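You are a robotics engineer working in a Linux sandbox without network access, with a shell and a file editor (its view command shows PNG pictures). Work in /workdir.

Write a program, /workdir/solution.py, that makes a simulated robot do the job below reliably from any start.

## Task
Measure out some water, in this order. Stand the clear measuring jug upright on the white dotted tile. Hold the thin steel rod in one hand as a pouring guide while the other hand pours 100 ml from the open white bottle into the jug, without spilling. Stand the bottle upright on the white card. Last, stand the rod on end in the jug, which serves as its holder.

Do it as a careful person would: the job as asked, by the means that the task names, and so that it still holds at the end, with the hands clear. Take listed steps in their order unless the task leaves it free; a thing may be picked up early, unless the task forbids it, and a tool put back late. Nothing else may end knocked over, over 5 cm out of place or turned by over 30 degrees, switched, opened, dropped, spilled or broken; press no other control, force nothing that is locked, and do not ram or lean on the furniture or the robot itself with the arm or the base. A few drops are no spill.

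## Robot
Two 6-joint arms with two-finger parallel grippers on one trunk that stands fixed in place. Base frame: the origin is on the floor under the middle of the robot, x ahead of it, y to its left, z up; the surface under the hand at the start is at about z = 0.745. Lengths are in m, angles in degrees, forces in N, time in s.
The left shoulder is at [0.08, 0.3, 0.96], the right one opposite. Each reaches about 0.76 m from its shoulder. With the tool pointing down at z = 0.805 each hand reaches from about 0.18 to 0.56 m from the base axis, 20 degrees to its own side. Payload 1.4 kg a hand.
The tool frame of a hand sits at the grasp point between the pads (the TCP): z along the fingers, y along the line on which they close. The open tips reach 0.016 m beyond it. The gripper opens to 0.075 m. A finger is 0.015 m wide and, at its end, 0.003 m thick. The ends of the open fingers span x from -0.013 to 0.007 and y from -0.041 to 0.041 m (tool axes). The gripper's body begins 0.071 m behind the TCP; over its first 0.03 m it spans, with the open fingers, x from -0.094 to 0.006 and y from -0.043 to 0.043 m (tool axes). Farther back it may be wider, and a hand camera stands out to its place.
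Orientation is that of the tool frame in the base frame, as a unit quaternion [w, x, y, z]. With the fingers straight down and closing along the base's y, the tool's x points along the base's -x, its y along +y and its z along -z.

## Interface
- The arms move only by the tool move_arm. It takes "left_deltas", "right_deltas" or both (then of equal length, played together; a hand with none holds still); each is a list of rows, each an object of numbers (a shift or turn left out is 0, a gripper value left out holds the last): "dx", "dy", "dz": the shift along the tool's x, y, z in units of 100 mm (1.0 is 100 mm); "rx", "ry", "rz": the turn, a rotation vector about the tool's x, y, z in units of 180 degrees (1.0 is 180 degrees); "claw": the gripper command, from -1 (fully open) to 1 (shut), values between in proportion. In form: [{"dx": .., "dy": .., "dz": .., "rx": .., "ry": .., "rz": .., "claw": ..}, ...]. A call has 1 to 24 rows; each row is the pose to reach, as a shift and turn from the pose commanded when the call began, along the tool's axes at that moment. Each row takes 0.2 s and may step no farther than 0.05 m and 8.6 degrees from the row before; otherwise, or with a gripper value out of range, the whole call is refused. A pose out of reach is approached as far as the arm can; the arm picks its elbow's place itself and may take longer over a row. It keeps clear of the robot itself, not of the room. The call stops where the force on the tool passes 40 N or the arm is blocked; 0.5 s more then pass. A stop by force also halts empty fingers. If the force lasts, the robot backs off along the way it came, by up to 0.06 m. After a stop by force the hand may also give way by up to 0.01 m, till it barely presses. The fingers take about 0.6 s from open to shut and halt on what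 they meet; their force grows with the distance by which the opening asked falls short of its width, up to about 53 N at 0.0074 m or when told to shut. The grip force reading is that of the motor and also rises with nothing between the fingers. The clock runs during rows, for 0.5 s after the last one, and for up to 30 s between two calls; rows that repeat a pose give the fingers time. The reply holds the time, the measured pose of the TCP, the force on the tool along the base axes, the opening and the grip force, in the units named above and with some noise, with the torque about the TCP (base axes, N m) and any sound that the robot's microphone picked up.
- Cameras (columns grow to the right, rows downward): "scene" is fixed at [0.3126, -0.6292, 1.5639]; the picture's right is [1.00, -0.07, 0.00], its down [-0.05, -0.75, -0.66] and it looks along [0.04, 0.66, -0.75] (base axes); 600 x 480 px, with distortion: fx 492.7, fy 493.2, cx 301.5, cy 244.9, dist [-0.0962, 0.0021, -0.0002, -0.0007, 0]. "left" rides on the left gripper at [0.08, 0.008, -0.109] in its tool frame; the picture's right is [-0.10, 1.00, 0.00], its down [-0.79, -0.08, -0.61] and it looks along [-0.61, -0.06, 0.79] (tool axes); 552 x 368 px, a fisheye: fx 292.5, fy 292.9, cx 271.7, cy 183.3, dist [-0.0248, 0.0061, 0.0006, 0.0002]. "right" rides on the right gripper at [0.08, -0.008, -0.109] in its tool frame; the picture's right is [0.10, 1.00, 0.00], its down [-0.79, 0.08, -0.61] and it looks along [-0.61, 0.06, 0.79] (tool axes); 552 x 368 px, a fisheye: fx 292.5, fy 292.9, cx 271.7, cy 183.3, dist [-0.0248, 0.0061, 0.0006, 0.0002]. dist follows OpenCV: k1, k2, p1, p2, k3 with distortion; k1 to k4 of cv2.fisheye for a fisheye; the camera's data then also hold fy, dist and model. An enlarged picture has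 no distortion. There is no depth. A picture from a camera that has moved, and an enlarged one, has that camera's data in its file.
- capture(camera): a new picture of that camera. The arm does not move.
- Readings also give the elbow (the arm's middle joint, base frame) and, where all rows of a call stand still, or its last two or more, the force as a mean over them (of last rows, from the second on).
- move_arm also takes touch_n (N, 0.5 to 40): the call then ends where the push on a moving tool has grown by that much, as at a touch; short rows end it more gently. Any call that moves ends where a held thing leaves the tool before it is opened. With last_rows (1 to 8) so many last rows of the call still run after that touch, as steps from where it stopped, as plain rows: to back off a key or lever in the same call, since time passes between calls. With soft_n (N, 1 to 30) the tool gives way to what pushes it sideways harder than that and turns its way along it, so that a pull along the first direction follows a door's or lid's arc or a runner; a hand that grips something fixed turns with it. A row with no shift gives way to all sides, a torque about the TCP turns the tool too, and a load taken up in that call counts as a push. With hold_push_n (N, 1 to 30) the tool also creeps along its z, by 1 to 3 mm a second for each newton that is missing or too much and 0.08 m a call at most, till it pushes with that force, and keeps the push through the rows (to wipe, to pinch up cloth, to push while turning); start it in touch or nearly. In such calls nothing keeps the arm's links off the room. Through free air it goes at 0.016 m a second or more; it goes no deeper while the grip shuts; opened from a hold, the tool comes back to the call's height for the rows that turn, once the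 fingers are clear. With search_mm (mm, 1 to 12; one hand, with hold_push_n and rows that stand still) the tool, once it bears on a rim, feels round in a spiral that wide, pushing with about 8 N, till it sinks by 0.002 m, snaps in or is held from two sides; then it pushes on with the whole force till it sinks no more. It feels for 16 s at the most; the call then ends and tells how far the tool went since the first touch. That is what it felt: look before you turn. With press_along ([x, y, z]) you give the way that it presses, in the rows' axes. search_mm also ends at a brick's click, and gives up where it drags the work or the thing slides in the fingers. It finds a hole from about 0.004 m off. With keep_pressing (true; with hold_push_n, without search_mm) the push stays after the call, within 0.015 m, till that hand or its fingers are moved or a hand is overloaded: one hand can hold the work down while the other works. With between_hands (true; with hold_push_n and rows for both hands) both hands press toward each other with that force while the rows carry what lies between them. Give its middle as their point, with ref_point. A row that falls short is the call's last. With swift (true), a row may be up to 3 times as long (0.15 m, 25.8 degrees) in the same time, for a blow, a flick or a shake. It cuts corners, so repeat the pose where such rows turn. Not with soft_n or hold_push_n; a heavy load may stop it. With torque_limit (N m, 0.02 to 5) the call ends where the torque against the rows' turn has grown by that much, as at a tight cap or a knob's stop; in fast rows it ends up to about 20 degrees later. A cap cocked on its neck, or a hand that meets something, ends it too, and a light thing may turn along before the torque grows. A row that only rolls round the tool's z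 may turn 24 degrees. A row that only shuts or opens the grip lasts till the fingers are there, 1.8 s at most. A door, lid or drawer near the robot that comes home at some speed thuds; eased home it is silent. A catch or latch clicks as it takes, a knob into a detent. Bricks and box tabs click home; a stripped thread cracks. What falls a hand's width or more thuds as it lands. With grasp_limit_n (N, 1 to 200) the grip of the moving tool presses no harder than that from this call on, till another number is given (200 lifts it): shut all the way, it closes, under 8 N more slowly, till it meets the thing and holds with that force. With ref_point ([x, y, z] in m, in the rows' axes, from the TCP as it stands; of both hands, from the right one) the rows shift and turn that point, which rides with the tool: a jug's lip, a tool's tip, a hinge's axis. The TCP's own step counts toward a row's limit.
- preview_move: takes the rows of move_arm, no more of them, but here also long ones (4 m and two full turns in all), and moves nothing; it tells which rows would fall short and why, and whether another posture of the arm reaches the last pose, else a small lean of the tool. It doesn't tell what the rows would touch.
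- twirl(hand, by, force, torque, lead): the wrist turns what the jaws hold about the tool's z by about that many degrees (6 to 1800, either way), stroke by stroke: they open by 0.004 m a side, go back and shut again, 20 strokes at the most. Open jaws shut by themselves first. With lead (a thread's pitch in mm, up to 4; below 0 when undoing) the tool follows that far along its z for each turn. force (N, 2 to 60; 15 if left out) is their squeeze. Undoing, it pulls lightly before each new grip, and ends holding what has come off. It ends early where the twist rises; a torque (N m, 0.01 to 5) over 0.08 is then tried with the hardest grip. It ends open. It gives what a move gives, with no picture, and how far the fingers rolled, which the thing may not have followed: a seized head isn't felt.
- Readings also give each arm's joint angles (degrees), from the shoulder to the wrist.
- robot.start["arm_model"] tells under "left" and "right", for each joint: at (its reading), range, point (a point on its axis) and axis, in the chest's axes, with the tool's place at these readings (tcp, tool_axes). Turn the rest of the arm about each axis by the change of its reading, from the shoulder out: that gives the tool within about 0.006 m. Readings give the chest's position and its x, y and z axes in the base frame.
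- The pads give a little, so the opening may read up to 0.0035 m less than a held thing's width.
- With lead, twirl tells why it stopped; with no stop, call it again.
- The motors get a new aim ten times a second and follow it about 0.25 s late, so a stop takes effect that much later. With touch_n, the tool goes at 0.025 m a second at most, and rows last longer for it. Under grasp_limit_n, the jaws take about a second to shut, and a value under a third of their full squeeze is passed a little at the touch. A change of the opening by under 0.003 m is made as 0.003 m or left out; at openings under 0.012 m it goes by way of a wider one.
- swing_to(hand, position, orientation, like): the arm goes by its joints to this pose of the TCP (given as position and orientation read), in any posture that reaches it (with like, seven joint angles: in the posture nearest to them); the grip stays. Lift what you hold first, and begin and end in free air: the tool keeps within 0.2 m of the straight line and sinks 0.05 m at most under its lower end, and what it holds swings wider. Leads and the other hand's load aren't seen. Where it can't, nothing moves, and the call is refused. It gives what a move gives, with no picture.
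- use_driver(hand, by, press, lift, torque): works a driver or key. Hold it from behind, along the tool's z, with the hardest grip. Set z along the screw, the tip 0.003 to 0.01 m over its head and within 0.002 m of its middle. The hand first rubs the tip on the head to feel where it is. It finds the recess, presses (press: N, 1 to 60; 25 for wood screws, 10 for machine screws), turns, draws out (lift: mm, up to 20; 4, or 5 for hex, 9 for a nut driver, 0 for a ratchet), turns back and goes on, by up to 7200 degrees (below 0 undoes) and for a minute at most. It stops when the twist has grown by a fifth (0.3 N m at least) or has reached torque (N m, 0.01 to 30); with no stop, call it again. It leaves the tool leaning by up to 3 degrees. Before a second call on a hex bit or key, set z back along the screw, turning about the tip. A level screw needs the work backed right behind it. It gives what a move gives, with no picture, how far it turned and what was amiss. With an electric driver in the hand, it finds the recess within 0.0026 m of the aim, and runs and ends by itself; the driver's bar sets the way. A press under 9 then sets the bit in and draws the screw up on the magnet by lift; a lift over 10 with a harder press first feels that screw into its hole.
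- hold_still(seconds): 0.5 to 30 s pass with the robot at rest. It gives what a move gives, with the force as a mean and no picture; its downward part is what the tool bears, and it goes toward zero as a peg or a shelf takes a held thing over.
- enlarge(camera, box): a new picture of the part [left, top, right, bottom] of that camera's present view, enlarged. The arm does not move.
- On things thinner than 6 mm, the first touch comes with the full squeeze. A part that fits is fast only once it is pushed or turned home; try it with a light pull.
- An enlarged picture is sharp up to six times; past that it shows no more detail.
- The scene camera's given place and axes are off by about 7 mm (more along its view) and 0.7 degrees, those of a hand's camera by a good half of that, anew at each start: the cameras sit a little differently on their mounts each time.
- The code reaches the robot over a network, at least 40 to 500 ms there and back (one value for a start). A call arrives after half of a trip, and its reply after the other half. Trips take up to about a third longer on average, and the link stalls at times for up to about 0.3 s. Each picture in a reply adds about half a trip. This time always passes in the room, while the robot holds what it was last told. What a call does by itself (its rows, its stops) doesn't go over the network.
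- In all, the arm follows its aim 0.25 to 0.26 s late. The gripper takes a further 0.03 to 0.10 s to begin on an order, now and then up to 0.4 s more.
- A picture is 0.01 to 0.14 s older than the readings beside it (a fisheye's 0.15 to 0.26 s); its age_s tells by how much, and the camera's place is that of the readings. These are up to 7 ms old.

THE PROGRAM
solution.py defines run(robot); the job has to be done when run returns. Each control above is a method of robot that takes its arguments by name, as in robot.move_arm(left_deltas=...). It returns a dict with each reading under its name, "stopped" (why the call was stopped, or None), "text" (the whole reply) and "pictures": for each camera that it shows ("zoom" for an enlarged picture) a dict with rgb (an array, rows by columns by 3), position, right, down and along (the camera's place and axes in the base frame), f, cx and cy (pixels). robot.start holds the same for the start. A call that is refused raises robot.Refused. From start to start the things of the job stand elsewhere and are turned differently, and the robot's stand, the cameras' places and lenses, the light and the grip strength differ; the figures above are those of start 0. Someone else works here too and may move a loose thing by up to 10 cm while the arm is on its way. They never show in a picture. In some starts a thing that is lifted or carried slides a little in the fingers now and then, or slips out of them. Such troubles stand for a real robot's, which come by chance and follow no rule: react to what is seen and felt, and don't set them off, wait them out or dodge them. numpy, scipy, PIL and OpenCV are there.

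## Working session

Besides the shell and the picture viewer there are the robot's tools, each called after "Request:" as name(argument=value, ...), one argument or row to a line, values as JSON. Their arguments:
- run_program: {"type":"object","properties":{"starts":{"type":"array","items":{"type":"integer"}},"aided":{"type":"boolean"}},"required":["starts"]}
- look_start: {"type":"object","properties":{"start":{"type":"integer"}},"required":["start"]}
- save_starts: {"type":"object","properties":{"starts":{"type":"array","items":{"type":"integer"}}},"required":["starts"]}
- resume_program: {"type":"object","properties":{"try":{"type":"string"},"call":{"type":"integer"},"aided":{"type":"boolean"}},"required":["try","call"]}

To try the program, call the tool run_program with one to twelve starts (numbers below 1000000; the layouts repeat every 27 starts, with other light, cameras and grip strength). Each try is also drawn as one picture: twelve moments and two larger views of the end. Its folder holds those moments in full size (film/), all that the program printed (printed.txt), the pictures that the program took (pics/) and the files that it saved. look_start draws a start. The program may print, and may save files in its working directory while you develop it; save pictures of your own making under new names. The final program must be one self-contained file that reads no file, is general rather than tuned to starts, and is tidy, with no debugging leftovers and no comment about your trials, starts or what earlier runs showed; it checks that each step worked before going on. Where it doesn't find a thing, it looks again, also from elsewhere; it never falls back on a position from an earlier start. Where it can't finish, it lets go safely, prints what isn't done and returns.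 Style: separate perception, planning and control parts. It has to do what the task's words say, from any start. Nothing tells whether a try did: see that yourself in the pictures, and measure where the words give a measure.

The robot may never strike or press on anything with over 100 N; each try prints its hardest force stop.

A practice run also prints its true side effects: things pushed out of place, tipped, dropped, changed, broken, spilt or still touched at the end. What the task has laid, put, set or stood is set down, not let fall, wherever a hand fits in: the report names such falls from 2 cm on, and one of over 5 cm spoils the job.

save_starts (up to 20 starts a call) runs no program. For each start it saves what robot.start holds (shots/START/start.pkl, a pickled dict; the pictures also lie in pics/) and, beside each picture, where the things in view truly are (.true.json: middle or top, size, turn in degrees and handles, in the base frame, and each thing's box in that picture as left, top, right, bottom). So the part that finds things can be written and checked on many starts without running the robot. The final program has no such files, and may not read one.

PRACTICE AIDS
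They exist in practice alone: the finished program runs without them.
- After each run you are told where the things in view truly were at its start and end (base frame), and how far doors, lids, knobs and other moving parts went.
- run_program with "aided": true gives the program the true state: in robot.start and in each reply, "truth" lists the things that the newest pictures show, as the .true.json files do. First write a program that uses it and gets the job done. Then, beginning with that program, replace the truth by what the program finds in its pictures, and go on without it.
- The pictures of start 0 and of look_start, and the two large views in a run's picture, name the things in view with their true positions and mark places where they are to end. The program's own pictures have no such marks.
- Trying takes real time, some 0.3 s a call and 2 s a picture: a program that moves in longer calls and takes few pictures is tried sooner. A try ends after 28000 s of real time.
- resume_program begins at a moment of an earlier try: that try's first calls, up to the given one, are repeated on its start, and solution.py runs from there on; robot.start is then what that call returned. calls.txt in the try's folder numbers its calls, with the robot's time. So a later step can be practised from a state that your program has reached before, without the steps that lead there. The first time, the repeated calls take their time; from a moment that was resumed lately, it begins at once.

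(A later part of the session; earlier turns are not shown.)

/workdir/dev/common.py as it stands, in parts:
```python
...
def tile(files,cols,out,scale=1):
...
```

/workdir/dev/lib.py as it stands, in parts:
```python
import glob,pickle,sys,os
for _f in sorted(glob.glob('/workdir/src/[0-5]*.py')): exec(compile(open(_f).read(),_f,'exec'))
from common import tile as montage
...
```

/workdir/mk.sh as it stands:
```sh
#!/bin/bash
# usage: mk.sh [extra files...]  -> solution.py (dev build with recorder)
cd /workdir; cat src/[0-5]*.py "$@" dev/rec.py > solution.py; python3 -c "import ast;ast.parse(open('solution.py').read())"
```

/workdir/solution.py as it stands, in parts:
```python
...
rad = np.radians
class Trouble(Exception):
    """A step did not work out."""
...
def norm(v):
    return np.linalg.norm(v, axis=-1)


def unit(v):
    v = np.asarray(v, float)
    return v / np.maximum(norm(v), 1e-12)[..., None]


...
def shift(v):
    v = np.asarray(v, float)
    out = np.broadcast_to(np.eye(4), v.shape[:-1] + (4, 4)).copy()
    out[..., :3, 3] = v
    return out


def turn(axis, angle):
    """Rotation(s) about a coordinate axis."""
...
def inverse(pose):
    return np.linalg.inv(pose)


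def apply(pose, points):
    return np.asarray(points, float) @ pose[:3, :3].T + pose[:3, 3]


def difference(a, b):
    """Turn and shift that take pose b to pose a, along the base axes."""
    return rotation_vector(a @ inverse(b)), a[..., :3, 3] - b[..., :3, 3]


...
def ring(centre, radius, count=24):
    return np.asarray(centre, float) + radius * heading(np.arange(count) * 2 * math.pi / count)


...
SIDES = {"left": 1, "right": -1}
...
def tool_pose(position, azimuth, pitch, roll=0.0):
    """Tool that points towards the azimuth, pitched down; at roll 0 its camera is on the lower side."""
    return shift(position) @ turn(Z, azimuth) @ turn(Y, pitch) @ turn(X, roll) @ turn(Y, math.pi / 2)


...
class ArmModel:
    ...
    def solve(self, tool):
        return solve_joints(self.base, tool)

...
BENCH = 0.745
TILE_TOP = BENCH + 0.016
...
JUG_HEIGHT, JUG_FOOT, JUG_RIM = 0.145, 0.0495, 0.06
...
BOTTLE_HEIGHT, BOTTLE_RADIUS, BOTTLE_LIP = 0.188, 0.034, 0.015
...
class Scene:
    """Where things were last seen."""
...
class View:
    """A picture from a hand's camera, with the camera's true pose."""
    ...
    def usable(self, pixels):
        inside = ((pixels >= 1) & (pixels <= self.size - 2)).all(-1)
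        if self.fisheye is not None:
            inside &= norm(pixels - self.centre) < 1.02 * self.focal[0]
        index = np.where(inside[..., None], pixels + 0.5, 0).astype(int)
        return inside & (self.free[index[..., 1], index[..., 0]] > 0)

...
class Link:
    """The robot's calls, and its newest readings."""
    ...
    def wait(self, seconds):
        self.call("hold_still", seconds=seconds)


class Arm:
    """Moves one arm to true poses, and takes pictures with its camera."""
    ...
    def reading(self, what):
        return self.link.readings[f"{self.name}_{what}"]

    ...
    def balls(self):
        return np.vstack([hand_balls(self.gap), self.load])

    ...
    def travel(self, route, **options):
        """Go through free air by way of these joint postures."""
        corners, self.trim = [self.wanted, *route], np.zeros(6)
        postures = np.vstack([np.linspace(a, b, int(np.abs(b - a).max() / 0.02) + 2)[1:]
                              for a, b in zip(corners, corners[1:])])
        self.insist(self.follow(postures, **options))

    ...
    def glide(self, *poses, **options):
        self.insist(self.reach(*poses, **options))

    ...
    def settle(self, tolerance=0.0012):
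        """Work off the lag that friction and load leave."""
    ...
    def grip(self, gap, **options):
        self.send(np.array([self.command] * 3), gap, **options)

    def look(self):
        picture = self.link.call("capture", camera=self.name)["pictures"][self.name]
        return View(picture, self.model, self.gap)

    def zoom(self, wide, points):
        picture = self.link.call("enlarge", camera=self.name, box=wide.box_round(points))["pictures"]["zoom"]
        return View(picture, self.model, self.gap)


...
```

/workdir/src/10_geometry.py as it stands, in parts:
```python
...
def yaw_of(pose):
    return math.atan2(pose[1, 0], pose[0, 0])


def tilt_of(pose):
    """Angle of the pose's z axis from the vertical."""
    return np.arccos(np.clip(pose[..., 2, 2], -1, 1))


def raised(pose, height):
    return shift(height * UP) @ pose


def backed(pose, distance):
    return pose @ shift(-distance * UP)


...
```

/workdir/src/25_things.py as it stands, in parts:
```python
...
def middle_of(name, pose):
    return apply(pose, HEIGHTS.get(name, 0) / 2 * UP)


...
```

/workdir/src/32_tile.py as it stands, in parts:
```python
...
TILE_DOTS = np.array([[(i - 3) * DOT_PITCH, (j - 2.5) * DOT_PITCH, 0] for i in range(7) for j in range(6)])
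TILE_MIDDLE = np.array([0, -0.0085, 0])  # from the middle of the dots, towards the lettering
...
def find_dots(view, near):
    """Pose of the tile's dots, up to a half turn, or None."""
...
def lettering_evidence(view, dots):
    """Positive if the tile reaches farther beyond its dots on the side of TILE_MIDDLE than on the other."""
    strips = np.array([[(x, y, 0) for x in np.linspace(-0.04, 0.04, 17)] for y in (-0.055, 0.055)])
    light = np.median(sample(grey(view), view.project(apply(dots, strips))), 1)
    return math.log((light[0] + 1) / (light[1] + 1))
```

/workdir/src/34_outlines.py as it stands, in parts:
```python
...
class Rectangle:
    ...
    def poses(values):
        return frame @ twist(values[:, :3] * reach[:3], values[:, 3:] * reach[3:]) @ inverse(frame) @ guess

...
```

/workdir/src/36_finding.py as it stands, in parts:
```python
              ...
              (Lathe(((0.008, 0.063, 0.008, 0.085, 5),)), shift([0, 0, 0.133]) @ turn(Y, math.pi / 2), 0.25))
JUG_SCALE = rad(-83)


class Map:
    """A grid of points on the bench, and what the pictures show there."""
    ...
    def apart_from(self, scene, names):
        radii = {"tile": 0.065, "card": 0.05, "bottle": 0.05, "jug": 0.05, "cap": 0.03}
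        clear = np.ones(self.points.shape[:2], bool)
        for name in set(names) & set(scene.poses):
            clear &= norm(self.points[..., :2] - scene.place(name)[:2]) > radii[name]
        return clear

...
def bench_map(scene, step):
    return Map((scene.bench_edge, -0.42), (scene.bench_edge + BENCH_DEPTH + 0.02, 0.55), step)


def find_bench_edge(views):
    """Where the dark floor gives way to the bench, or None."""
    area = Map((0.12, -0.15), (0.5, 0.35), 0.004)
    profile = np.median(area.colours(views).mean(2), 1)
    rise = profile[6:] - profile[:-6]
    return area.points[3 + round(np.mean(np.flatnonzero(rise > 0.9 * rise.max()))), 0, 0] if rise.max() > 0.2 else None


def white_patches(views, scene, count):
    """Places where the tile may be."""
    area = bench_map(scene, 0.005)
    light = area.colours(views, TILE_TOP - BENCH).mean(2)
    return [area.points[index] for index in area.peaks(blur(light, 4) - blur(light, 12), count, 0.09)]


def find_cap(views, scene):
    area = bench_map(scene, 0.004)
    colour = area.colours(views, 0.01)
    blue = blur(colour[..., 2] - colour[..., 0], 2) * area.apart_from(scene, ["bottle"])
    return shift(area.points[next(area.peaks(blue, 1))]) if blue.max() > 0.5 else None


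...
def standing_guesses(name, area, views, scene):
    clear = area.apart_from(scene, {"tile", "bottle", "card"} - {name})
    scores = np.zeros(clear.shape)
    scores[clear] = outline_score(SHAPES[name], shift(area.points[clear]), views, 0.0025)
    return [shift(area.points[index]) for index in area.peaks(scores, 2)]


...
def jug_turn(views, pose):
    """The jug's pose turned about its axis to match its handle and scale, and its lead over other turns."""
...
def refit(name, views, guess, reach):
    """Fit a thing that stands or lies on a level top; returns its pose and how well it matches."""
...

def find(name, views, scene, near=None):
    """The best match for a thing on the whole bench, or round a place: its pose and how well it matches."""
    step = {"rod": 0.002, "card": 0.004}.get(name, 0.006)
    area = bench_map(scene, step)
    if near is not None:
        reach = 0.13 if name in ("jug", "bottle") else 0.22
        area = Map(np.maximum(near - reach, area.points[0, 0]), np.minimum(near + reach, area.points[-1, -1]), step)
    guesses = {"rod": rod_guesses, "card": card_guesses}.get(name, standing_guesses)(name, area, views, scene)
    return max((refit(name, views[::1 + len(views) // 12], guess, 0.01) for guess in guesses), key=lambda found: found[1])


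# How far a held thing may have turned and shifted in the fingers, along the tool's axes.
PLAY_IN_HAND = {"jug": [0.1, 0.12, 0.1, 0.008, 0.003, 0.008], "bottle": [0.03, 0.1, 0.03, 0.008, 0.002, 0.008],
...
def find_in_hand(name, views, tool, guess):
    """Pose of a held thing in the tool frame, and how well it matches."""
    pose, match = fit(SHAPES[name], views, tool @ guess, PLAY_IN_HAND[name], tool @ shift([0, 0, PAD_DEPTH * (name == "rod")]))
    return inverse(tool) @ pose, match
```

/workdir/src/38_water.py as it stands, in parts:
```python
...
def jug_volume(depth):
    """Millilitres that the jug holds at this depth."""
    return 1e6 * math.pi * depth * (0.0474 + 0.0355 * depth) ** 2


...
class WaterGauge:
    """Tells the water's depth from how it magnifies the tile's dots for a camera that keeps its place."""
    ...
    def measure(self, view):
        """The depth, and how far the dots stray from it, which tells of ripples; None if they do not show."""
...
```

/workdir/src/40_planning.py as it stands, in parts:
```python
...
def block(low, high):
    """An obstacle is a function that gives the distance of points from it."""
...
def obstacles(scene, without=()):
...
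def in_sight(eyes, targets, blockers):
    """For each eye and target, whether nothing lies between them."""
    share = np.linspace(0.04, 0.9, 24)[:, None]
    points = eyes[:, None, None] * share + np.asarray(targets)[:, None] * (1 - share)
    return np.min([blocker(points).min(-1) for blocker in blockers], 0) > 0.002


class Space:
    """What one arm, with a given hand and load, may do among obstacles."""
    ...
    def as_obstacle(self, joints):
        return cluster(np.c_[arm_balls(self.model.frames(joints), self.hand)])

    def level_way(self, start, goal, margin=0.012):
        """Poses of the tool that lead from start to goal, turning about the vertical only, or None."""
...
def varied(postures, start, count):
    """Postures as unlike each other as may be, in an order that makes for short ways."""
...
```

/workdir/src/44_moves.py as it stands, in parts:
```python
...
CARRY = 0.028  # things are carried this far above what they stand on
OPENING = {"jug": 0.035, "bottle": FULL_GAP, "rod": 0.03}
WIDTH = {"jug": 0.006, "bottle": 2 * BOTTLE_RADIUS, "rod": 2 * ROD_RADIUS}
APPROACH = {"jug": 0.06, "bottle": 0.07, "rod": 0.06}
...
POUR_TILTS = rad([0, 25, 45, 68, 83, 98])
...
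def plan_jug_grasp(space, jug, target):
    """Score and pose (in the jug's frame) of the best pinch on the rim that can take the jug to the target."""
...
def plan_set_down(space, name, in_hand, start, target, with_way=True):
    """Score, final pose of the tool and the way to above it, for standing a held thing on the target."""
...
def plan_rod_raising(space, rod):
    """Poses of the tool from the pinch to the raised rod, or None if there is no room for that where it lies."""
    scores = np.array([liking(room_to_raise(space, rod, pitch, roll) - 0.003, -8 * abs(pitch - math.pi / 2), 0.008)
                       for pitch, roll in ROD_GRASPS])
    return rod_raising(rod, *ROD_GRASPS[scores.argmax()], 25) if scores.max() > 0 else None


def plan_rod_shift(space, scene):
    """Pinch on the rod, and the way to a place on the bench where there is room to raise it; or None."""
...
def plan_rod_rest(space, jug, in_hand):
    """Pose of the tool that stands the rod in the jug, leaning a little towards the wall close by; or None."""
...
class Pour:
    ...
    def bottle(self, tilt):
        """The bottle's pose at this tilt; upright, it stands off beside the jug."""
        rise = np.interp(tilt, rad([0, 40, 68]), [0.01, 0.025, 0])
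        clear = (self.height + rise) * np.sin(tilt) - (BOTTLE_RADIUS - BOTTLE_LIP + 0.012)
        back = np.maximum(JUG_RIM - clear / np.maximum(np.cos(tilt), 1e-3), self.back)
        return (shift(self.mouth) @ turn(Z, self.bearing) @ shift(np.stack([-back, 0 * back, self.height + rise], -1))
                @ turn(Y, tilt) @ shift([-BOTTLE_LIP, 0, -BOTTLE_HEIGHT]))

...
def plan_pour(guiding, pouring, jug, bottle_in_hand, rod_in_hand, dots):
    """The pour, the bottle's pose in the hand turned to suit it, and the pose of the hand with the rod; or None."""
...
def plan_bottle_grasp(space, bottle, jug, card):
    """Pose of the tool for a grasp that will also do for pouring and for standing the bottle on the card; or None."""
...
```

```bash
cd /workdir && python3 - <<'E'
p='src/36_finding.py';s=open(p).read()
a,b=s.index("def find(name"),s.index("# How far a held thing")
s=s[:a]+'''def find(name, views, scene):
    """The best match for a thing, round where it was last seen or else anywhere: its pose and how well it matches."""
    area, guesses = bench_map(scene, {"rod": 0.002, "card": 0.004}.get(name, 0.006)), []
    if name in scene.poses:
        near, reach = middle_of(name, scene[name]), 0.13 if name in ("jug", "bottle") else 0.22
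        area = Map(np.maximum(near - reach, area.points[0, 0]), np.minimum(near + reach, area.points[-1, -1]), area.step)
        guesses.append(scene[name])
    wide = [view for view in views if view.fisheye is not None]
    guesses += {"rod": rod_guesses, "card": card_guesses}.get(name, standing_guesses)(name, area, wide, scene)
    return max((refit(name, views[::1 + len(views) // 12], guess, 0.01) for guess in guesses), key=lambda found: found[1])


'''+s[b:]
s=s.replace('''area.apart_from(scene, {"tile", "bottle", "card"} - {name})''','''area.apart_from(scene, ["tile", "bottle", "card"] if name == "jug" else ["tile"])''')
s=s.replace("JUG_SCALE = rad(-83)\n",'JUG_SCALE = rad(-83)\nGOOD_MATCH = {"jug": 0.2, "bottle": 0.3, "rod": 0.3, "card": 0.4}\n')
open(p,'w').write(s)
p='src/32_tile.py';s=open(p).read()
s+='''def tile_from_dots(dots, views):
    """Pose of the tile's top, given that of its dots up to a half turn."""
    dots = shift([*dots[:2, 3], TILE_TOP]) @ turn(Z, yaw_of(dots))
    evidence = sum(np.clip(lettering_evidence(view, dots), -0.5, 0.5) for view in views)
    return dots @ turn(Z, 0.0 if evidence > 0 else math.pi) @ shift(TILE_MIDDLE)


'''
open(p,'w').write(s)
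p='src/44_moves.py';s=open(p).read()
s=s.replace('"jug": 0.006','"jug": 0.008')
s+='''

def bottle_holds(tilts):
    """Millilitres that the bottle can hold at these tilts."""
    heights = np.arange(0.003, BOTTLE_HEIGHT, 0.002)
    radii = np.interp(heights, [0.126, 0.163], [BOTTLE_RADIUS - 0.001, BOTTLE_LIP - 0.001])
    level = ((BOTTLE_HEIGHT - heights) / np.tan(np.asarray(tilts))[..., None] - BOTTLE_LIP + 0.001) / radii
    level = np.clip(level, -1, 1)
    return 1e6 * 0.002 * (radii ** 2 * (np.arccos(-level) + level * np.sqrt(1 - level ** 2))).sum(-1)


def tilt_to_pour(tilt, millilitres):
    """The tilt at which a bottle that is brim-full at this tilt has lost so much."""
    tilts = np.linspace(rad(30), POUR_TILTS[-1], 200)
    return float(np.interp(millilitres - bottle_holds(tilt), -bottle_holds(tilts), tilts))


'''
open(p,'w').write(s)
E
cat > src/54_cell.py <<'E'
# ======================================================================================
# Control: both arms at the bench
# ======================================================================================

class Cell:
    """Moves the arms among the things, and keeps track of where these are."""

    def __init__(self, robot):
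        self.link = Link(robot)
        self.link.wait(0.5)
        self.arms = [Arm(self.link, name) for name in SIDES]
        self.left, self.right = self.arms
        self.scene = Scene()

    def other(self, arm):
        return self.right if arm is self.left else self.left

    def body(self, arm):
        return Space(arm.model, arm.balls(), []).as_obstacle(arm.joints)

    def space(self, arm, without=(), high=False, alone=False):
        """The arm's free space; high keeps it above anything that may stand on the bench."""
        more = [block([0.15, -0.5, 0], [2, 0.55, BENCH + BOTTLE_HEIGHT + 0.005])] * high + [self.body(self.other(arm))] * (not alone)
        return Space(arm.model, arm.balls(), obstacles(self.scene, without) + more)

    def go(self, arm, posture, **how):
        for margin in (0.035, 0.02, 0.008):
            route = self.space(arm, **how).route(arm.joints, posture, margin)
            if route:
                return arm.travel(route)
        raise Trouble(f"the {arm.name} arm finds no way")

    def park_pose(self, arm):
        side = SIDES[arm.name]
        return tool_pose([0.27, 0.33 * side, 1.0], -rad(20) * side, rad(78))

    def park(self, arm):
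        if not arm.held:
            self.go(arm, arm.model.solve(self.park_pose(arm)))

    def lift_off(self):
        """Take the hands up from where they start: the left one under the cupboard, the right one over the bottle."""
        pose = self.left.pose
        pose[0, 3] = min(pose[0, 3], 0.28)
        self.left.glide(pose, self.park_pose(self.left))
        pose = self.right.pose
        pose[0, 3], pose[2, 3] = min(pose[0, 3], 0.48), 0.93
        self.right.glide(pose, tool_pose([pose[0, 3], -0.32, 1.0], 0, rad(75)), self.park_pose(self.right))

    # ---------------------------------------------------------------- looking

    def viewpoints(self, arm, target, radius, distances, name=None, high=False):
        """Postures from which the arm's camera has a clear view of a ball round the target."""
        space = self.space(arm, high=high)
        postures = space.viewpoints(target, radius, distances, rad([35, 88]))
        if len(postures):
            eyes = (arm.model.tool(postures) @ arm.model.mount)[:, :3, 3]
            blockers = self.space(arm, [name, "tile", "jug"]).obstacles[1:]
            if name not in ("bottle", "jug"):
                blockers += self.space(arm, ["tile"]).obstacles[1:] if name != "tile" and name != "rod" else []
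            seen = in_sight(eyes, ring(target, 0.6 * radius, 6), blockers).sum(1)
            postures = postures[seen >= min(6, np.percentile(seen, 70))]
        return postures

    def survey(self, arms, count=1):
        """Wide views of the whole bench, taken from above all that may stand on it."""
        views = []
        for arm in arms:
            self.park(arm)
            for y in np.array([0.22, 0.02, -0.15])[:2 + (len(arms) == 1)] * SIDES[arm.name]:
                target = np.array([self.scene.bench_edge + 0.22, y, BENCH])
                postures = self.viewpoints(arm, target, 0.1, (0.3, 0.5), high=True)
                for posture in varied(postures, arm.joints, count) if len(postures) else []:
                    self.go(arm, posture, high=True)
                    views.append(arm.look())
            self.park(arm)
        return views

    def observe(self, arm, name, count=2):
        """Wide and enlarged views of a thing from different sides."""
        target = middle_of(name, self.scene[name])
        radius = {"jug": 0.11, "bottle": 0.1}.get(name, 0.085)
        postures = self.viewpoints(arm, target, radius, (0.22, 0.45), name)
        views = []
        for posture in arm_views(arm.model, postures, arm.joints, target, count):
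            self.go(arm, posture)
            wide = arm.look()
            views += [wide, arm.zoom(wide, target + radius * np.vstack([wide.pose[:3, :2].T, -wide.pose[:3, :2].T]))]
        return views

    def sight_tile(self, arm, place, count):
        """Views of the tile from varied postures: the wide ones, and the enlarged ones with the dots' pose."""
        postures = self.viewpoints(arm, place, 0.06, (0.25, 0.42), "tile", high=True)
        views, sightings = [], []
        for posture in varied(postures, arm.joints, count) if len(postures) else []:
            self.go(arm, posture, high=True)
            views.append(arm.look())
            close = arm.zoom(views[-1], ring(place, 0.09))
            dots = find_dots(close, place)
            if dots is not None:
                sightings.append((close, dots))
        return views, sightings

    def search_tile(self, views):
        """Look closely at the white patches in these views. Returns a sighting of the tile's dots, or None."""
        for place in white_patches(views, self.scene, 3):
            arm = self.left if place[1] > 0 else self.right
            sightings = self.sight_tile(arm, place, 1)[1]
            self.park(arm)
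            if sightings:
                return sightings[0]
        return None

    def calibrate(self, place):
        """Learn the arms' errors from views of the tile. Returns the wide views taken on the way."""
        views, sightings = [], []
        for arm in self.arms:
            wide, close = self.sight_tile(arm, place, 10)
            self.park(arm)
            if len(close) < 7:
                raise Trouble(f"the {arm.name} camera saw the tile too seldom")
            views, sightings = views + wide, sightings + close
        for _ in range(4):
            dots, misfits = calibrate([arm.model for arm in self.arms], sightings)
            if misfits.max() < 2.5:
                break
            for view, _ in sightings:
                view.relocated = None
            del sightings[misfits.argmax()]
        else:
            raise Trouble("the views of the tile do not agree")
        for view in views + [view for view, _ in sightings]:
            view.locate()
        self.scene.poses["tile"] = tile_from_dots(dots, [view for view, _ in sightings])
        return views

    def get_bearings(self):
        """Find the bench and the tile, calibrate the arms, and find everything else."""
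        self.scene.poses.clear()
        views = [arm.look() for arm in self.arms]
        self.scene.bench_edge = find_bench_edge(views) or self.scene.bench_edge
        views += self.survey(self.arms)
        sighting = self.search_tile(views) or self.search_tile(self.survey(self.arms, 2))
        if sighting is None:
            raise Trouble("the tile is not to be seen")
        views += self.calibrate(np.array([*sighting[1][:2, 3], TILE_TOP]))
        for view in views:
            view.locate()
        self.scene.bench_edge = find_bench_edge(views) or self.scene.bench_edge
        for name in ("bottle", "card", "rod", "jug"):
            self.search(name, views)
        self.scene.poses["jug"] = jug_turn(views, self.scene["jug"])[0]
        cap = find_cap(views, self.scene)
        if cap is not None:
            self.scene.poses["cap"] = cap

    def search(self, name, views=()):
        """Look for a thing on the whole bench, in these views and if need be in new ones."""
        self.scene.poses.pop(name, None)
        views = list(views)
        for count in (1, 2, 3, 0):
            pose, match = find(name, views, self.scene) if views else (None, 0)
            if match > GOOD_MATCH[name]:
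                self.scene.poses[name] = pose
                return
            if count:
                views = self.survey([arm for arm in self.arms if not arm.held], count)
        raise Trouble(f"the {name} is not to be seen")

    def locate(self, name, arm):
        """Find exactly where a thing is now."""
        for _ in range(4):
            if name not in self.scene.poses:
                self.search(name)
            before, views = self.scene[name], self.observe(arm, name, 3 if name == "jug" else 2)
            pose, match = find(name, views, self.scene) if views else (None, 0)
            if match < GOOD_MATCH[name]:
                del self.scene.poses[name]
                continue
            self.scene.poses[name] = jug_turn(views, pose)[0] if name == "jug" else pose
            if norm(middle_of(name, pose) - middle_of(name, before)) < 0.025:
                return
        raise Trouble(f"the {name} is not where it seemed to be")

    def confirm(self, name, views):
        """Make sure that a thing is still where it was located."""
        before = self.scene[name]
        pose, match = find(name, views, self.scene)
        if match < 0.7 * GOOD_MATCH[name] or norm(middle_of(name, pose) - middle_of(name, before)) > 0.012:
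            if match > GOOD_MATCH[name]:
                self.scene.poses[name] = pose
            raise Trouble(f"the {name} is no longer where it was")

    def check_tile(self, view):
        """Update the tile's pose from a view, if its dots show there. Returns whether they did."""
        before = self.scene["tile"]
        dots = find_dots(view, before[:3, 3])
        if dots is not None:
            self.scene.poses["tile"] = tile_from_dots(dots, [view], before)
        return dots is not None

    def locate_tile(self, arm):
        for view in self.observe(arm, "tile", 1)[::-1]:
            if self.check_tile(view):
                return
        sighting = self.search_tile(self.survey(self.arms))
        if sighting is None:
            raise Trouble("the tile is not to be seen")
        self.scene.poses["tile"] = tile_from_dots(sighting[1], [sighting[0]])

    # ---------------------------------------------------------------- handling

    def take(self, arm, name, tool, force=200):
        """Grip a thing with the tool at this pose."""
        arm.grip(OPENING[name])
        self.go(arm, arm.model.solve(backed(tool, APPROACH[name])))
        self.confirm(name, [arm.look()])
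        arm.glide(backed(tool, 0.03))
        arm.settle(0.002, 2)
        arm.glide(tool, step=0.008)
        arm.settle()
        arm.grip(0, force)
        if not -0.005 < arm.gap - WIDTH[name] < 0.006:
            self.let_go(arm, name)
            raise Trouble(f"the fingers did not close on the {name}")
        arm.held, arm.in_hand = name, inverse(tool) @ self.scene.poses.pop(name)

    def check_hold(self, arm):
        """Make sure that the hand still has its thing, and see how that sits in the fingers."""
        name = arm.held
        if not -0.005 < arm.gap - WIDTH[name] < 0.006:
            raise Trouble(f"the {name} has left the hand")
        view = arm.look()
        in_hand, match = find_in_hand(name, [view], view.tool, arm.in_hand)
        if match > 0.7 * GOOD_MATCH[name]:
            arm.in_hand = in_hand
        return view, match

    def let_go(self, arm, name, opening=None):
        arm.grip(opening or OPENING[name])
        arm.held = None
        arm.glide(backed(arm.model.tool(arm.wanted), APPROACH[name]))

    def set_down(self, arm, tool, opening=None):
        """Lower the held thing to where it rests with the tool at this pose, and let go of it."""
        name = arm.held
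        arm.glide(raised(tool, 0.008), step=0.012)
        arm.settle()
        arm.glide(raised(tool, -0.002), step=0.003)
        arm.settle(0.0025, 2)
        self.scene.poses[name] = tool @ arm.in_hand
        self.let_go(arm, name, opening)


E
python3 - <<'E'
p='/workdir/src/32_tile.py';s=open(p).read()
s=s.replace('''def tile_from_dots(dots, views):
    """Pose of the tile's top, given that of its dots up to a half turn."""''','''def tile_from_dots(dots, views, before=None):
    """Pose of the tile's top, given that of its dots up to a half turn, and perhaps where it was before."""''')
s=s.replace('''    return dots @ turn(Z, 0.0 if evidence''','''    if before is not None and norm(apply(before, -TILE_MIDDLE) - dots[:3, 3]) < 0.006:
        evidence += 2 * before[:3, 0] @ dots[:3, 0]
    return dots @ turn(Z, 0.0 if evidence''')
open(p,'w').write(s)
p='/workdir/src/54_cell.py';s=open(p).read()
s=s.replace('''            blockers = self.space(arm, [name, "tile", "jug"]).obstacles[1:]
            if name not in ("bottle", "jug"):
                blockers += self.space(arm, ["tile"]).obstacles[1:] if name != "tile" and name != "rod" else []
''','''            blockers = self.space(arm, [name, "tile", "jug"]).obstacles[1:]
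''').replace('''            for view, _ in sightings:
                view.relocated = None
''','')
open(p,'w').write(s)
p='/workdir/src/40_planning.py';s=open(p).read()
s+='''def arm_views(model, postures, start, target, count):
    """Postures, each near the one before, from which the target is seen closely and from different sides."""
    rays = (model.tool(postures) @ model.mount)[:, :3, 3] - target
    chosen, apart = [], np.full(len(postures), rad(45))
    for _ in range(min(count, len(postures))):
        index = (4 * apart - 4 * norm(rays) - 2 * np.abs(unit(rays)[:, 2] - 0.8) - 0.4 * np.abs(postures - start).max(1)).argmax()
        apart = np.minimum(apart, np.arccos(np.clip(unit(rays) @ unit(rays[index]), -1, 1)))
        start = postures[index]
        chosen.append(start)
    return chosen


'''
open(p,'w').write(s)
E
cat > src/60_task.py <<'E'
# ======================================================================================
# The job
# ======================================================================================

WANTED = 100.0  # millilitres
LIGHT_GRIP = 1.5  # newtons; a rod held like this swings by its own weight


class Job(Cell):
    def __init__(self, robot):
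        super().__init__(robot)
        self.depth = 0.0  # of the water in the jug

    def stand_held(self, arm, target, check_target):
        """Carry the held thing upright to the target and stand it there."""
        name = arm.held
        for _ in range(4):
            place, in_hand = self.scene.place(target), arm.in_hand
            plan = plan_set_down(self.space(arm), name, in_hand, arm.model.tool(arm.wanted), place)
            if plan is None:
                raise Trouble(f"there is no way to stand the {name} on the {target}")
            arm.glide(*plan[2])
            check_target(self.check_hold(arm)[0])
            thing = plan[1] @ in_hand
            thing[:3, 3] = self.scene.place(target)
            if norm(thing[:3, 3] - place) < 0.01:
                return self.set_down(arm, thing @ inverse(arm.in_hand))
        raise Trouble(f"the {target} does not stay in place")

    def lift(self, arm):
        arm.glide(raised(arm.model.tool(arm.wanted), CARRY), step=0.01)
        self.check_hold(arm)

    def stand_jug(self):
        arm = next((arm for arm in self.arms if arm.held == "jug"), None)
        if arm is None:
            arm = self.plan_jug()[0]
            self.locate_tile(arm)
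            self.locate("jug", arm)
            self.park(arm) if self.plan_jug()[0] is not arm else None
            arm, grasp = self.plan_jug()
            self.take(arm, "jug", self.scene["jug"] @ grasp)
            self.lift(arm)
        self.stand_held(arm, "tile", self.check_tile)
        self.locate("jug", arm)
        self.locate_tile(arm)
        self.park(arm)
        if norm(self.scene.place("jug") - self.scene.place("tile")) > 0.012:
            raise Trouble("the jug does not stand in the middle of the tile")

    def plan_jug(self):
        plans = [(plan_jug_grasp(self.space(arm, ["jug"], alone=True), self.scene["jug"], self.scene.place("tile")), arm)
                 for arm in self.arms]
        plans = [(plan[0] + 0.3 * (arm is self.left), arm, plan[1]) for plan, arm in plans if plan]
        if not plans:
            raise Trouble("neither hand can take the jug to the tile")
        return max(plans, key=lambda plan: plan[0])[1:]

    def take_rod(self):
        """Pick the rod up so that it points along the fingers."""
        arm = self.left
        for _ in range(3):
            self.locate("rod", arm)
            tools = plan_rod_raising(self.space(arm, ["rod"]), self.scene["rod"])
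            if tools is not None:
                break
            self.shift_rod()
        else:
            raise Trouble("there is no room to raise the rod")
        self.take(arm, "rod", tools[0], LIGHT_GRIP)
        arm.glide(*tools[1:], step=0.012, swing=rad(4))
        arm.settle(0.002, 2)
        arm.grip(0)
        arm.in_hand = shift([0, 0, PAD_DEPTH + ROD_PINCH]) @ turn(Y, math.pi)
        arm.glide(raised(tools[-1], CARRY), step=0.01)
        if self.check_hold(arm)[1] < GOOD_MATCH["rod"] or tilt_of(arm.in_hand) < rad(160):
            arm.glide(tools[-1], step=0.01)
            arm.grip(0, LIGHT_GRIP)
            arm.glide(*tools[::-1], step=0.012, swing=rad(4))
            self.let_go(arm, "rod")
            raise Trouble("the rod did not swing into line")

    def shift_rod(self):
        arm = self.left
        plan = plan_rod_shift(self.space(arm, ["rod"]), self.scene)
        if plan is None:
            raise Trouble("the rod cannot be picked up")
        pinch, tool, way = plan
        self.take(arm, "rod", pinch)
        arm.glide(raised(pinch, CARRY), *way)
        self.set_down(arm, raised(tool, 0.002))

    def take_bottle(self, to_pour):
        arm = self.right
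        self.locate("card", arm)
        self.locate("bottle", arm)
        tool = plan_bottle_grasp(self.space(arm, ["bottle"]), self.scene["bottle"], self.scene["jug"] if to_pour else None,
                                 self.scene.place("card"))
        if tool is None:
            raise Trouble("the bottle cannot be gripped")
        self.take(arm, "bottle", tool)
        self.lift(arm)

    def line_up(self):
        """Bring the bottle beside the jug and the rod into the jug's mouth. Returns the pour and a gauge."""
        left, right, jug = self.left, self.right, self.scene["jug"]
        dots = apply(self.scene["tile"] @ shift(-TILE_MIDDLE), TILE_DOTS)
        plan = plan_pour(self.space(left, alone=True), self.space(right, alone=True), jug, right.in_hand, left.in_hand,
                         dots[norm(dots - jug[:3, 3]) < 0.04])
        if plan is None:
            raise Trouble("there is no way to pour")
        pour, right.in_hand, guide = plan
        rod = guide @ left.in_hand
        self.go(left, left.model.solve(backed(guide, 0.06)))
        self.check_hold(left)
        left.glide(rod @ inverse(left.in_hand))
        left.settle()
        way = self.space(right).level_way(right.model.tool(right.wanted), pour.bottle(0.0) @ inverse(right.in_hand))
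        if way is None:
            raise Trouble("there is no way to the jug")
        right.glide(*way)
        self.check_hold(right)
        return pour

    def tip(self, pour, start, end, swing=rad(3)):
        tilts = np.linspace(start, end, 2 + int(abs(end - start) / rad(3)))[1:]
        self.right.glide(*pour.bottle(tilts) @ inverse(self.right.in_hand), swing=swing)

    def read_gauge(self, gauge, wide):
        return gauge.measure(self.left.zoom(wide, ring(self.scene.place("jug"), 0.06)))

    def pour_water(self):
        left, right = self.left, self.right
        if not left.held:
            self.take_rod()
        if not right.held:
            self.take_bottle(True)
        pour = self.line_up()
        tilt = rad(50)
        self.tip(pour, 0.0, tilt)
        right.settle()
        wide = left.look()
        gauge = WaterGauge(left.zoom(wide, ring(self.scene.place("jug"), 0.06)), self.scene["tile"] @ shift(-TILE_MIDDLE),
                           self.scene["jug"], self.depth)
        self.dose(pour, gauge, wide, tilt)

    def stand_bottle(self):
        arm = self.right
        if not arm.held:
            self.take_bottle(False)
        self.stand_held(arm, "card", lambda view: None)
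        self.locate("bottle", arm)
        self.locate("card", arm)
        self.park(arm)
        if (np.abs(apply(inverse(self.scene["card"]), self.scene.place("bottle"))[:2]) > CARD_HALF - 0.024).any():
            raise Trouble("the bottle does not stand on the card")

    def stand_rod(self):
        arm = self.left
        self.check_hold(arm)
        tool = plan_rod_rest(self.space(arm), self.scene["jug"], arm.in_hand)
        if tool is None:
            raise Trouble("there is no way to stand the rod in the jug")
        rod = tool @ arm.in_hand
        self.go(arm, arm.model.solve(raised(tool, JUG_HEIGHT + 0.015)))
        self.check_hold(arm)
        self.set_down(arm, rod @ inverse(arm.in_hand), 0.024)
        self.observe(arm, "rod")
        self.park(arm)


def run(robot):
    job = Job(robot)
    job.lift_off()
    job.get_bearings()
    job.stand_jug()
    job.pour_water()
    job.stand_bottle()
    job.stand_rod()
E
cat > exp/e7.py <<'E'
def _dose(self,pour,gauge,wide,tilt):
    print('gauge dots',gauge.usable.sum());vol=0;n=0
    while vol<97 and tilt<rad(97) and n<30:
        new=tilt_to_pour(tilt,35 if vol<3 else np.clip(.6*(100-vol),4,35));self.tip(pour,tilt,new);tilt=new
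        for k in range(4):
            n+=1;self.link.wait(1.5 if k==0 else 3);m=self.read_gauge(gauge,wide);B=self.right.pose@self.right.in_hand
            if m is None: print('no dots');continue
            last=vol;vol=jug_volume(m[0]);gauge.depth=m[0];print(f'  t {_REC["t"]:.1f} tilt {np.degrees(tilt):.2f} is {np.degrees(tilt_of(B)):.2f} holds {bottle_holds(tilt_of(B)):.0f} depth {m[0]*1e3:.2f} vol {vol:.1f} stray {m[1]*1e3:.3f} n {m[3]} slide',(m[2][2:]*1e3).round(2),'view',len(_REC['views'])-1)
            if abs(vol-last)<3 or vol>97: break
    self.left.look();self.tip(pour,tilt,tilt-rad(8));self.link.wait(4);m=self.read_gauge(gauge,wide);print('final',m and jug_volume(m[0]))
    self.tip(pour,tilt-rad(8),0.)
Job.dose=_dose
E
cat > dev/rec.py <<'E'


# ---- dev recorder
import pickle as _pickle, time as _time, os as _os, traceback as _tb
np.set_printoptions(precision=4,suppress=True,linewidth=170)
_REC={'views':[],'calls':0,'truth':None,'tag':'','t':0,'off':np.zeros(3)}
_N=dict(jug='measuring jug',tile='calibration tile',bottle='water bottle',card='index card',rod='extension bar',cap='bottle cap')
_call=Link.call
def _rec_call(self,name,**a):
    r=_call(self,name,**a);_REC['calls']+=1;_REC['t']=r.get('time',_REC.get('t'))
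    if r.get('truth'):
        _REC['truth']={**(_REC['truth'] or {}),**{t['name']:dict(t,call=_REC['calls']) for t in r['truth']}}
    if r.get('stopped'): print('  [stop]',_REC['calls'],name,r['stopped'])
    if 'sound' in r['text'] or 'hear' in r['text']: print('  [sound]',_REC['calls'],[l for l in r['text'].split('\n') if 'sound' in l or 'hear' in l])
    return r
Link.call=_rec_call
_vinit=View.__init__
def _rec_view(self,picture,model,gap):
    _vinit(self,picture,model,gap)
    p={k:v for k,v in picture.items() if k!='rgb'};p['png']=cv2.imencode('.png',picture['rgb'])[1];j=_REC.get('job')
    self.index=len(_REC['views'])
    _REC['views'].append(dict(picture=p,hand=model.name,gap=gap,errors=model.errors.copy(),mount=model.read_mount,truth=_REC['truth'],call=_REC['calls'],tag=_REC['tag'],t=_REC.get('t'),
        scene=j and dict(j.scene.poses),edge=j and j.scene.bench_edge,held=j and {a.name:(a.held,a.in_hand,a.pose) for a in j.arms}))
View.__init__=_rec_view
def _vs(name,pose):
    "believed middle minus truth (mm), after the gauge offset"
    t=(_REC['truth'] or {}).get(_N[name])
    if not t: return ''
    m=middle_of(name,pose)+(pose[:3,0]*.0143 if name=='jug' else 0)
    yaw=np.degrees(math.atan2(pose[1,2],pose[0,2]) if name=='rod' else yaw_of(pose))
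    return f"err {((m-_REC['off']-t['centre'])*1e3).round(0)} yaw {yaw:.0f}/{t['yaw']:.0f} tilt {np.degrees(tilt_of(pose)):.1f}/{t['tilt']}"+('' if t.get('call')==_REC['calls'] else ' (old)')
def _wrap(owner,n,after=None):
    f=getattr(owner,n) if not isinstance(owner,dict) else owner[n]
    def g(*a,**k):
        r=f(*a,**k);after(r,*a);return r
    setattr(owner,n,g) if not isinstance(owner,dict) else owner.__setitem__(n,g)
def _p(*a): print(f"[{_REC['calls']} t{_REC['t']:.0f} v{len(_REC['views'])-1}]",*a)
_G=globals()
_wrap(_G,'find',lambda r,n,v,s:_p('find',n,len(v),f'{r[1]:.2f}',_vs(n,r[0])))
_wrap(_G,'jug_turn',lambda r,v,p:_p('  turn',f'{r[1]:.2f}',_vs('jug',r[0])))
_wrap(_G,'find_in_hand',lambda r,n,v,tool,g:_p('in hand',n,f'{r[1]:.2f}','change',(difference(r[0],g)[1]*1e3).round(1),np.degrees(difference(r[0],g)[0]).round(1),_vs(n,tool@r[0])))
_wrap(_G,'calibrate',lambda r,m,s:_p('calibrate',len(s),r[1].max().round(1),np.median(r[1]).round(1)))
def _tile(r,*a):
    if _REC['truth'] and not _REC['off'].any(): _REC['off']=np.r_[r[:2,3]-_REC['truth'][_N['tile']]['centre'][:2],0]
    _p('tile',_REC['off'].round(4),_vs('tile',r))
_wrap(_G,'tile_from_dots',_tile)
_wrap(Arm,'grip',lambda r,a,*k:_p('grip',a.name,k,a.gap,a.reading('grip_force'),a.reading('wrist_force')))
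_ginit=Cell.__init__
def _init(self,robot): _ginit(self,robot);_REC['job']=self
Cell.__init__=_init
_run=run
def run(robot):
    t=_time.time()
    if robot.start.get('truth'): _REC['truth']={x['name']:x for x in robot.start['truth']}
    try: _run(robot)
    except Exception: print(_tb.format_exc())
    finally:
        _pickle.dump(_REC['views'],open('views.pkl','wb'));print('real time',round(_time.time()-t),'cpu',round(_time.process_time()),'calls',_REC['calls'],'pictures',len(_REC['views']))
E
sed -i 's/src\/\[0-5\]\*.py/src\/[0-6]*.py/' mk.sh; sed -i "s/src\/\[0-5\]\*.py/src\/[0-6]*.py/" dev/lib.py; ./mk.sh exp/e7.py; cd dev; python3 -c "
from lib import *
t=rad(np.arange(40,99,4.));print(np.c_[np.degrees(t),bottle_holds(t)].round().T)"; python3 -m pyflakes ../solution.py 2>/dev/null | head
```

```text
[[ 40.  44.  48.  52.  56.  60.  64.  68.  72.  76.  80.  84.  88.  92.  96.]
 [497. 496. 495. 493. 488. 479. 467. 448. 420. 375. 308. 232. 156.  87.  32.]]
```

Request:
run_program(
  starts=[2,3,6],
  aided=true,
)

```text
start 2: the program ran to its end; ended at 719 s after 426 calls; force stops 0; side effects: none; picture: runs/013_start2/film.png
truly, at the start (base frame, m): measuring jug middle [0.693, 0.128, 0.817], turned -102.0 degrees; calibration tile middle [0.419, -0.056, 0.753], turned -33.0 degrees; extension bar middle [0.493, 0.323, 0.754], turned 129.0 degrees; water bottle middle [0.37, -0.209, 0.839], turned -85.0 degrees; index card middle [0.63, -0.234, 0.746], turned 92.0 degrees; bottle cap middle [0.68, 0.32, 0.753], turned 0.0 degrees
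truly, at the end (base frame, m): measuring jug middle [0.414, -0.051, 0.833], turned 164.0 degrees; calibration tile middle [0.419, -0.056, 0.753], turned -33.0 degrees; extension bar middle [0.445, -0.044, 0.829], turned -30.0 degrees; water bottle middle [0.632, -0.225, 0.841], turned -64.0 degrees; index card middle [0.63, -0.231, 0.746], turned 92.0 degrees
truly, parts that move: right wall cupboard door turns from 0 (shut) to 108 (open) degrees: 0 at the start, 0 to 0 on the way, 0 at the end
24 0.27] view 129
  t 526.9 tilt 81.25 is 80.35 holds 301 depth 0.18 vol 1.3 stray 0.007 n 35 slide [0.19 0.21] view 130
  t 531.3 tilt 83.09 is 82.21 holds 266 depth -0.10 vol -0.7 stray 0.007 n 35 slide [0.23 0.21] view 131
  t 535.9 tilt 84.92 is 84.22 holds 228 depth -0.56 vol -3.9 stray 0.008 n 35 slide [0.19 0.17] view 132
  t 540.4 tilt 84.92 is 84.22 holds 228 depth -0.62 vol -4.4 stray 0.008 n 35 slide [0.16 0.13] view 133
  t 545.0 tilt 86.76 is 85.64 holds 201 depth -0.67 vol -4.7 stray 0.015 n 33 slide [0.2  0.14] view 134
  t 549.5 tilt 88.66 is 87.92 holds 158 depth 7.98 vol 57.0 stray 0.205 n 35 slide [-0.1   0.05] view 135
  t 554.0 tilt 88.66 is 87.92 holds 158 depth 4.64 vol 33.0 stray 0.011 n 35 slide [0.2 0.1] view 136
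  t 558.6 tilt 88.66 is 87.92 holds 158 depth 6.15 vol 43.8 stray 0.017 n 35 slide [0.09 0.14] view 137
  t 563.1 tilt 88.66 is 87.92 holds 158 depth 5.46 vol 38.8 stray 0.011 n 35 slide [0.08 0.16] view 138
  t 567.6 tilt 90.65 is 89.99 holds 121 depth 5.91 vol 42.1 stray 0.362 n 30 slide [0.18 0.17] view 139
  t 572.3 tilt 90.65 is 89.99 holds 121 depth 10.35 vol 74.2 stray 0.008 n 35 slide [0.1  0.12] view 140
  t 576.8 tilt 90.65 is 89.95 holds 121 depth 10.75 vol 77.1 stray 0.019 n 34 slide [0.15 0.12] view 141
  t 581.2 tilt 91.47 is 91.08 holds 102 depth 12.71 vol 91.4 stray 0.071 n 35 slide [0.06 0.08] view 142
  t 585.7 tilt 91.47 is 91.08 holds 102 depth 13.12 vol 94.4 stray 0.028 n 35 slide [0.07 0.31] view 143
  t 590.2 tilt 91.47 is 91.08 holds 102 depth 12.59 vol 90.6 stray 0.011 n 35 slide [0.1  0.32] view 144
  t 594.8 tilt 91.47 is 91.26 holds 99 depth 12.34 vol 88.7 stray 0.011 n 35 slide [0.04 0.27] view 145
  t 599.2 tilt 91.89 is 91.26 holds 99 depth 13.66 vol 98.4 stray 0.021 n 35 slide [0.08 0.26] view 146
final 91.98854286381498
[369 t624 v151] in hand bottle 0.34 change [ 7.6 -0.3 -0.9] [ 0.1  7.5 -0.9] err [ 3. 10. -4.] yaw 120/-64 tilt 8.6/3
[377 t638 v151] grip right (0.075,) 0.075 0.1 [1.5, -0.2, 0.9]
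[384 t649 v155] find bottle 4 0.51 err [-0.  2.  0.] yaw 120/-64 tilt 0.0/0
[391 t663 v159] find card 4 0.51 err [ 1. -1.  1.] yaw 92/92 tilt 0.0/0
[398 t675 v162] in hand rod 0.49 change [-4.7  0.2 10.7] [-0.3 -1.5  0. ] err [  8.  -7. -23.] yaw 115/112 tilt 25.8/98
[405 t684 v165] in hand rod 0.58 change [-32.6  -2.9   5.4] [  2.1 -12.   -0. ] err [ 19.   8. -35.] yaw 158/115 tilt 18.6/98
[411 t696 v165] grip left (0.024,) 0.0241 0.1 [0.4, -0.5, 1.9]
real time 879 cpu 54 calls 426 pictures 173

start 3: the program ran to its end; ended at 264 s after 183 calls; force stops 0; side effects: none; picture: runs/013_start3/film.png
truly, at the start (base frame, m): measuring jug middle [0.463, 0.044, 0.817], turned 127.0 degrees; calibration tile middle [0.258, -0.081, 0.753], turned 99.0 degrees; extension bar middle [0.26, 0.28, 0.754], turned 164.0 degrees; water bottle middle [0.389, -0.218, 0.839], turned 91.0 degrees; index card middle [0.533, -0.201, 0.746], turned -76.0 degrees; bottle cap middle [0.53, 0.32, 0.753], turned 0.0 degrees
truly, at the end (base frame, m): measuring jug middle [0.463, 0.044, 0.817], turned 127.0 degrees; calibration tile middle [0.258, -0.081, 0.753], turned 99.0 degrees; extension bar middle [0.26, 0.28, 0.754], turned 164.0 degrees; water bottle middle [0.389, -0.218, 0.839], turned 91.0 degrees; index card middle [0.533, -0.201, 0.746], turned -76.0 degrees; bottle cap middle [0.53, 0.32, 0.753], turned 0.0 degrees
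[141 t182 v69] calibrate 20 1.3 0.8
[141 t182 v69] tile [-0.0106  0.0004  0.    ] err [0. 0. 8.] yaw 100/99 tilt 0.0/0
[141 t182 v69] find bottle 26 0.66 err [-0.  1.  0.] yaw 0/91 tilt 0.0/0
[141 t182 v69] find card 26 0.76 err [0. 1. 1.] yaw 104/-76 tilt 0.0/0
[141 t182 v69] find rod 26 0.51 err [-5. -9. -2.] yaw 164/164 tilt 91.6/0
[141 t182 v69] find jug 26 0.41 err [ 20. -11.   1.] yaw 0/127 tilt 0.0/0
[141 t182 v69]   turn 0.22 err [-3.  0.  1.] yaw 126/127 tilt 0.0/0
[150 t216 v73] tile [-0.0106  0.0004  0.    ] err [ 1. -0.  8.] yaw 100/99 tilt 0.0/0
[174 t244 v85] find jug 6 0.45 err [ 23. -10.   1.] yaw 0/127 tilt 0.0/0
[174 t244 v85]   turn 0.26 err [-0.  1.  1.] yaw 128/127 tilt 0.0/0
[175 t248 v85] grip left (0.035,) 0.035 0.0 [0.5, 2.3, 0.4]
[183 t264 v88] find jug 1 0.39 err [ 21. -25.   1.] yaw 0/127 tilt 0.0/0
Traceback (most recent call last):
  File "solution.py", line 2027, in run
    try: _run(robot)
         ~~~~^^^^^^^
  File "solution.py", line 1957, in run
    job.stand_jug()
    ~~~~~~~~~~~~~^^
  File "solution.py", line 1823, in stand_jug
    self.take(arm, "jug", self.scene["jug"] @ grasp)
    ~~~~~~~~~^^^^^^^^^^^^^^^^^^^^^^^^^^^^^^^^^^^^^^^
  File "solution.py", line 1744, in take
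    self.confirm(name, [arm.look()])
    ~~~~~~~~~~~~^^^^^^^^^^^^^^^^^^^^
  File "solution.py", line 1719, in confirm
    raise Trouble(f"the {name} is no longer where it was")
<run_path>.Trouble: the jug is no longer where it was

real time 240 cpu 35 calls 183 pictures 89

start 6: the program ran to its end; ended at 561 s after 411 calls; force stops 0; side effects: jug tipped; spilled 95 ml or g; something was spilt; picture: runs/013_start6/film.png
truly, at the start (base frame, m): measuring jug middle [0.55, 0.135, 0.817], turned -111.0 degrees; calibration tile middle [0.452, -0.06, 0.753], turned 7.0 degrees; extension bar middle [0.41, 0.32, 0.754], turned 113.0 degrees; water bottle middle [0.436, -0.221, 0.839], turned 175.0 degrees; index card middle [0.642, -0.145, 0.746], turned 33.0 degrees; bottle cap middle [0.63, 0.32, 0.753], turned 0.0 degrees
truly, at the end (base frame, m): measuring jug middle [0.381, 0.084, 0.796], turned -158.0 degrees; calibration tile middle [0.452, -0.06, 0.753], turned 7.0 degrees; extension bar middle [0.381, 0.113, 0.753], turned 108.0 degrees; water bottle middle [0.643, -0.146, 0.841], turned -140.0 degrees; index card middle [0.642, -0.145, 0.746], turned 34.0 degrees; bottle cap middle [0.63, 0.32, 0.753], turned 0.0 degrees
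truly, parts that move: right wall cupboard door turns from 0 (shut) to 108 (open) degrees: 0 at the start, 0 to 0 on the way, 0 at the end
0.01] view 125
  t 395.4 tilt 71.55 is 70.82 holds 430 depth 0.23 vol 1.6 stray 0.004 n 31 slide [ 0.03 -0.05] view 126
  t 399.0 tilt 74.98 is 73.95 holds 401 depth -0.10 vol -0.7 stray 0.004 n 31 slide [0.01 0.03] view 127
  t 402.6 tilt 77.34 is 76.33 holds 370 depth 0.10 vol 0.7 stray 0.004 n 31 slide [0.07 0.09] view 128
  t 406.0 tilt 79.35 is 78.40 holds 336 depth -0.08 vol -0.6 stray 0.005 n 31 slide [0.11 0.03] view 129
  t 409.4 tilt 81.25 is 80.11 holds 306 depth 0.07 vol 0.5 stray 0.006 n 31 slide [0.08 0.11] view 130
  t 412.8 tilt 83.09 is 82.13 holds 268 depth -0.74 vol -5.2 stray 0.005 n 31 slide [0.04 0.06] view 131
  t 416.7 tilt 83.09 is 82.13 holds 268 depth -0.59 vol -4.1 stray 0.005 n 31 slide [0.07 0.01] view 132
  t 420.3 tilt 84.92 is 83.92 holds 233 depth -0.19 vol -1.3 stray 0.052 n 30 slide [0.1  0.07] view 133
  t 423.7 tilt 86.76 is 85.98 holds 194 depth 4.70 vol 33.4 stray 0.371 n 27 slide [-0.02  0.11] view 134
  t 427.5 tilt 86.76 is 85.98 holds 194 depth 6.91 vol 49.3 stray 0.227 n 31 slide [0.06 0.17] view 135
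  t 431.2 tilt 86.76 is 85.98 holds 194 depth 8.85 vol 63.3 stray 0.140 n 30 slide [0.03 0.24] view 136
  t 435.0 tilt 86.76 is 85.98 holds 194 depth 8.00 vol 57.1 stray 0.006 n 30 slide [0.23 0.14] view 137
  t 438.4 tilt 88.15 is 87.55 holds 165 depth 10.18 vol 73.0 stray 0.037 n 30 slide [0.15 0.17] view 138
  t 442.1 tilt 88.15 is 87.55 holds 165 depth 10.63 vol 76.2 stray 0.007 n 30 slide [0.24 0.21] view 139
  t 445.9 tilt 88.15 is 87.64 holds 163 depth 9.70 vol 69.4 stray 0.007 n 30 slide [0.26 0.25] view 140
  t 449.6 tilt 88.15 is 87.64 holds 163 depth 9.98 vol 71.5 stray 0.005 n 30 slide [0.29 0.28] view 141
  t 453.0 tilt 89.09 is 88.54 holds 146 depth 13.93 vol 100.4 stray 0.106 n 29 slide [0.21 0.34] view 142
final 94.10306396543395
[350 t476 v149] in hand bottle 0.32 change [ 1.7 -0.2  0.6] [-0.5  0.7 -0.5] err [-0. -1.  1.] yaw 120/-135 tilt 3.8/4
[359 t488 v149] grip right (0.075,) 0.0749 0.1 [0.2, -0.1, 0.3]
[372 t504 v155] find bottle 4 0.63 err [-1. -0.  0.] yaw 120/-140 tilt 0.0/0
[378 t512 v159] find card 4 0.48 err [-1. -1.  1.] yaw 33/34 tilt 0.0/0
[385 t520 v162] in hand rod 0.45 change [-1.5  0.9  4.5] [-0.3 -0.5  0. ] err [  6.  -4. -13.] yaw 130/128 tilt 33.7/63
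[390 t531 v164] in hand rod 0.42 change [-13.3   2.1  11. ] [-0.2 -5.1  0. ] err [  1. -15. -23.] yaw 107/122 tilt 26.3/116
[398 t543 v164] grip left (0.024,) 0.0239 0.0 [-1.9, 2.2, 2.2]
real time 761 cpu 56 calls 411 pictures 171
```

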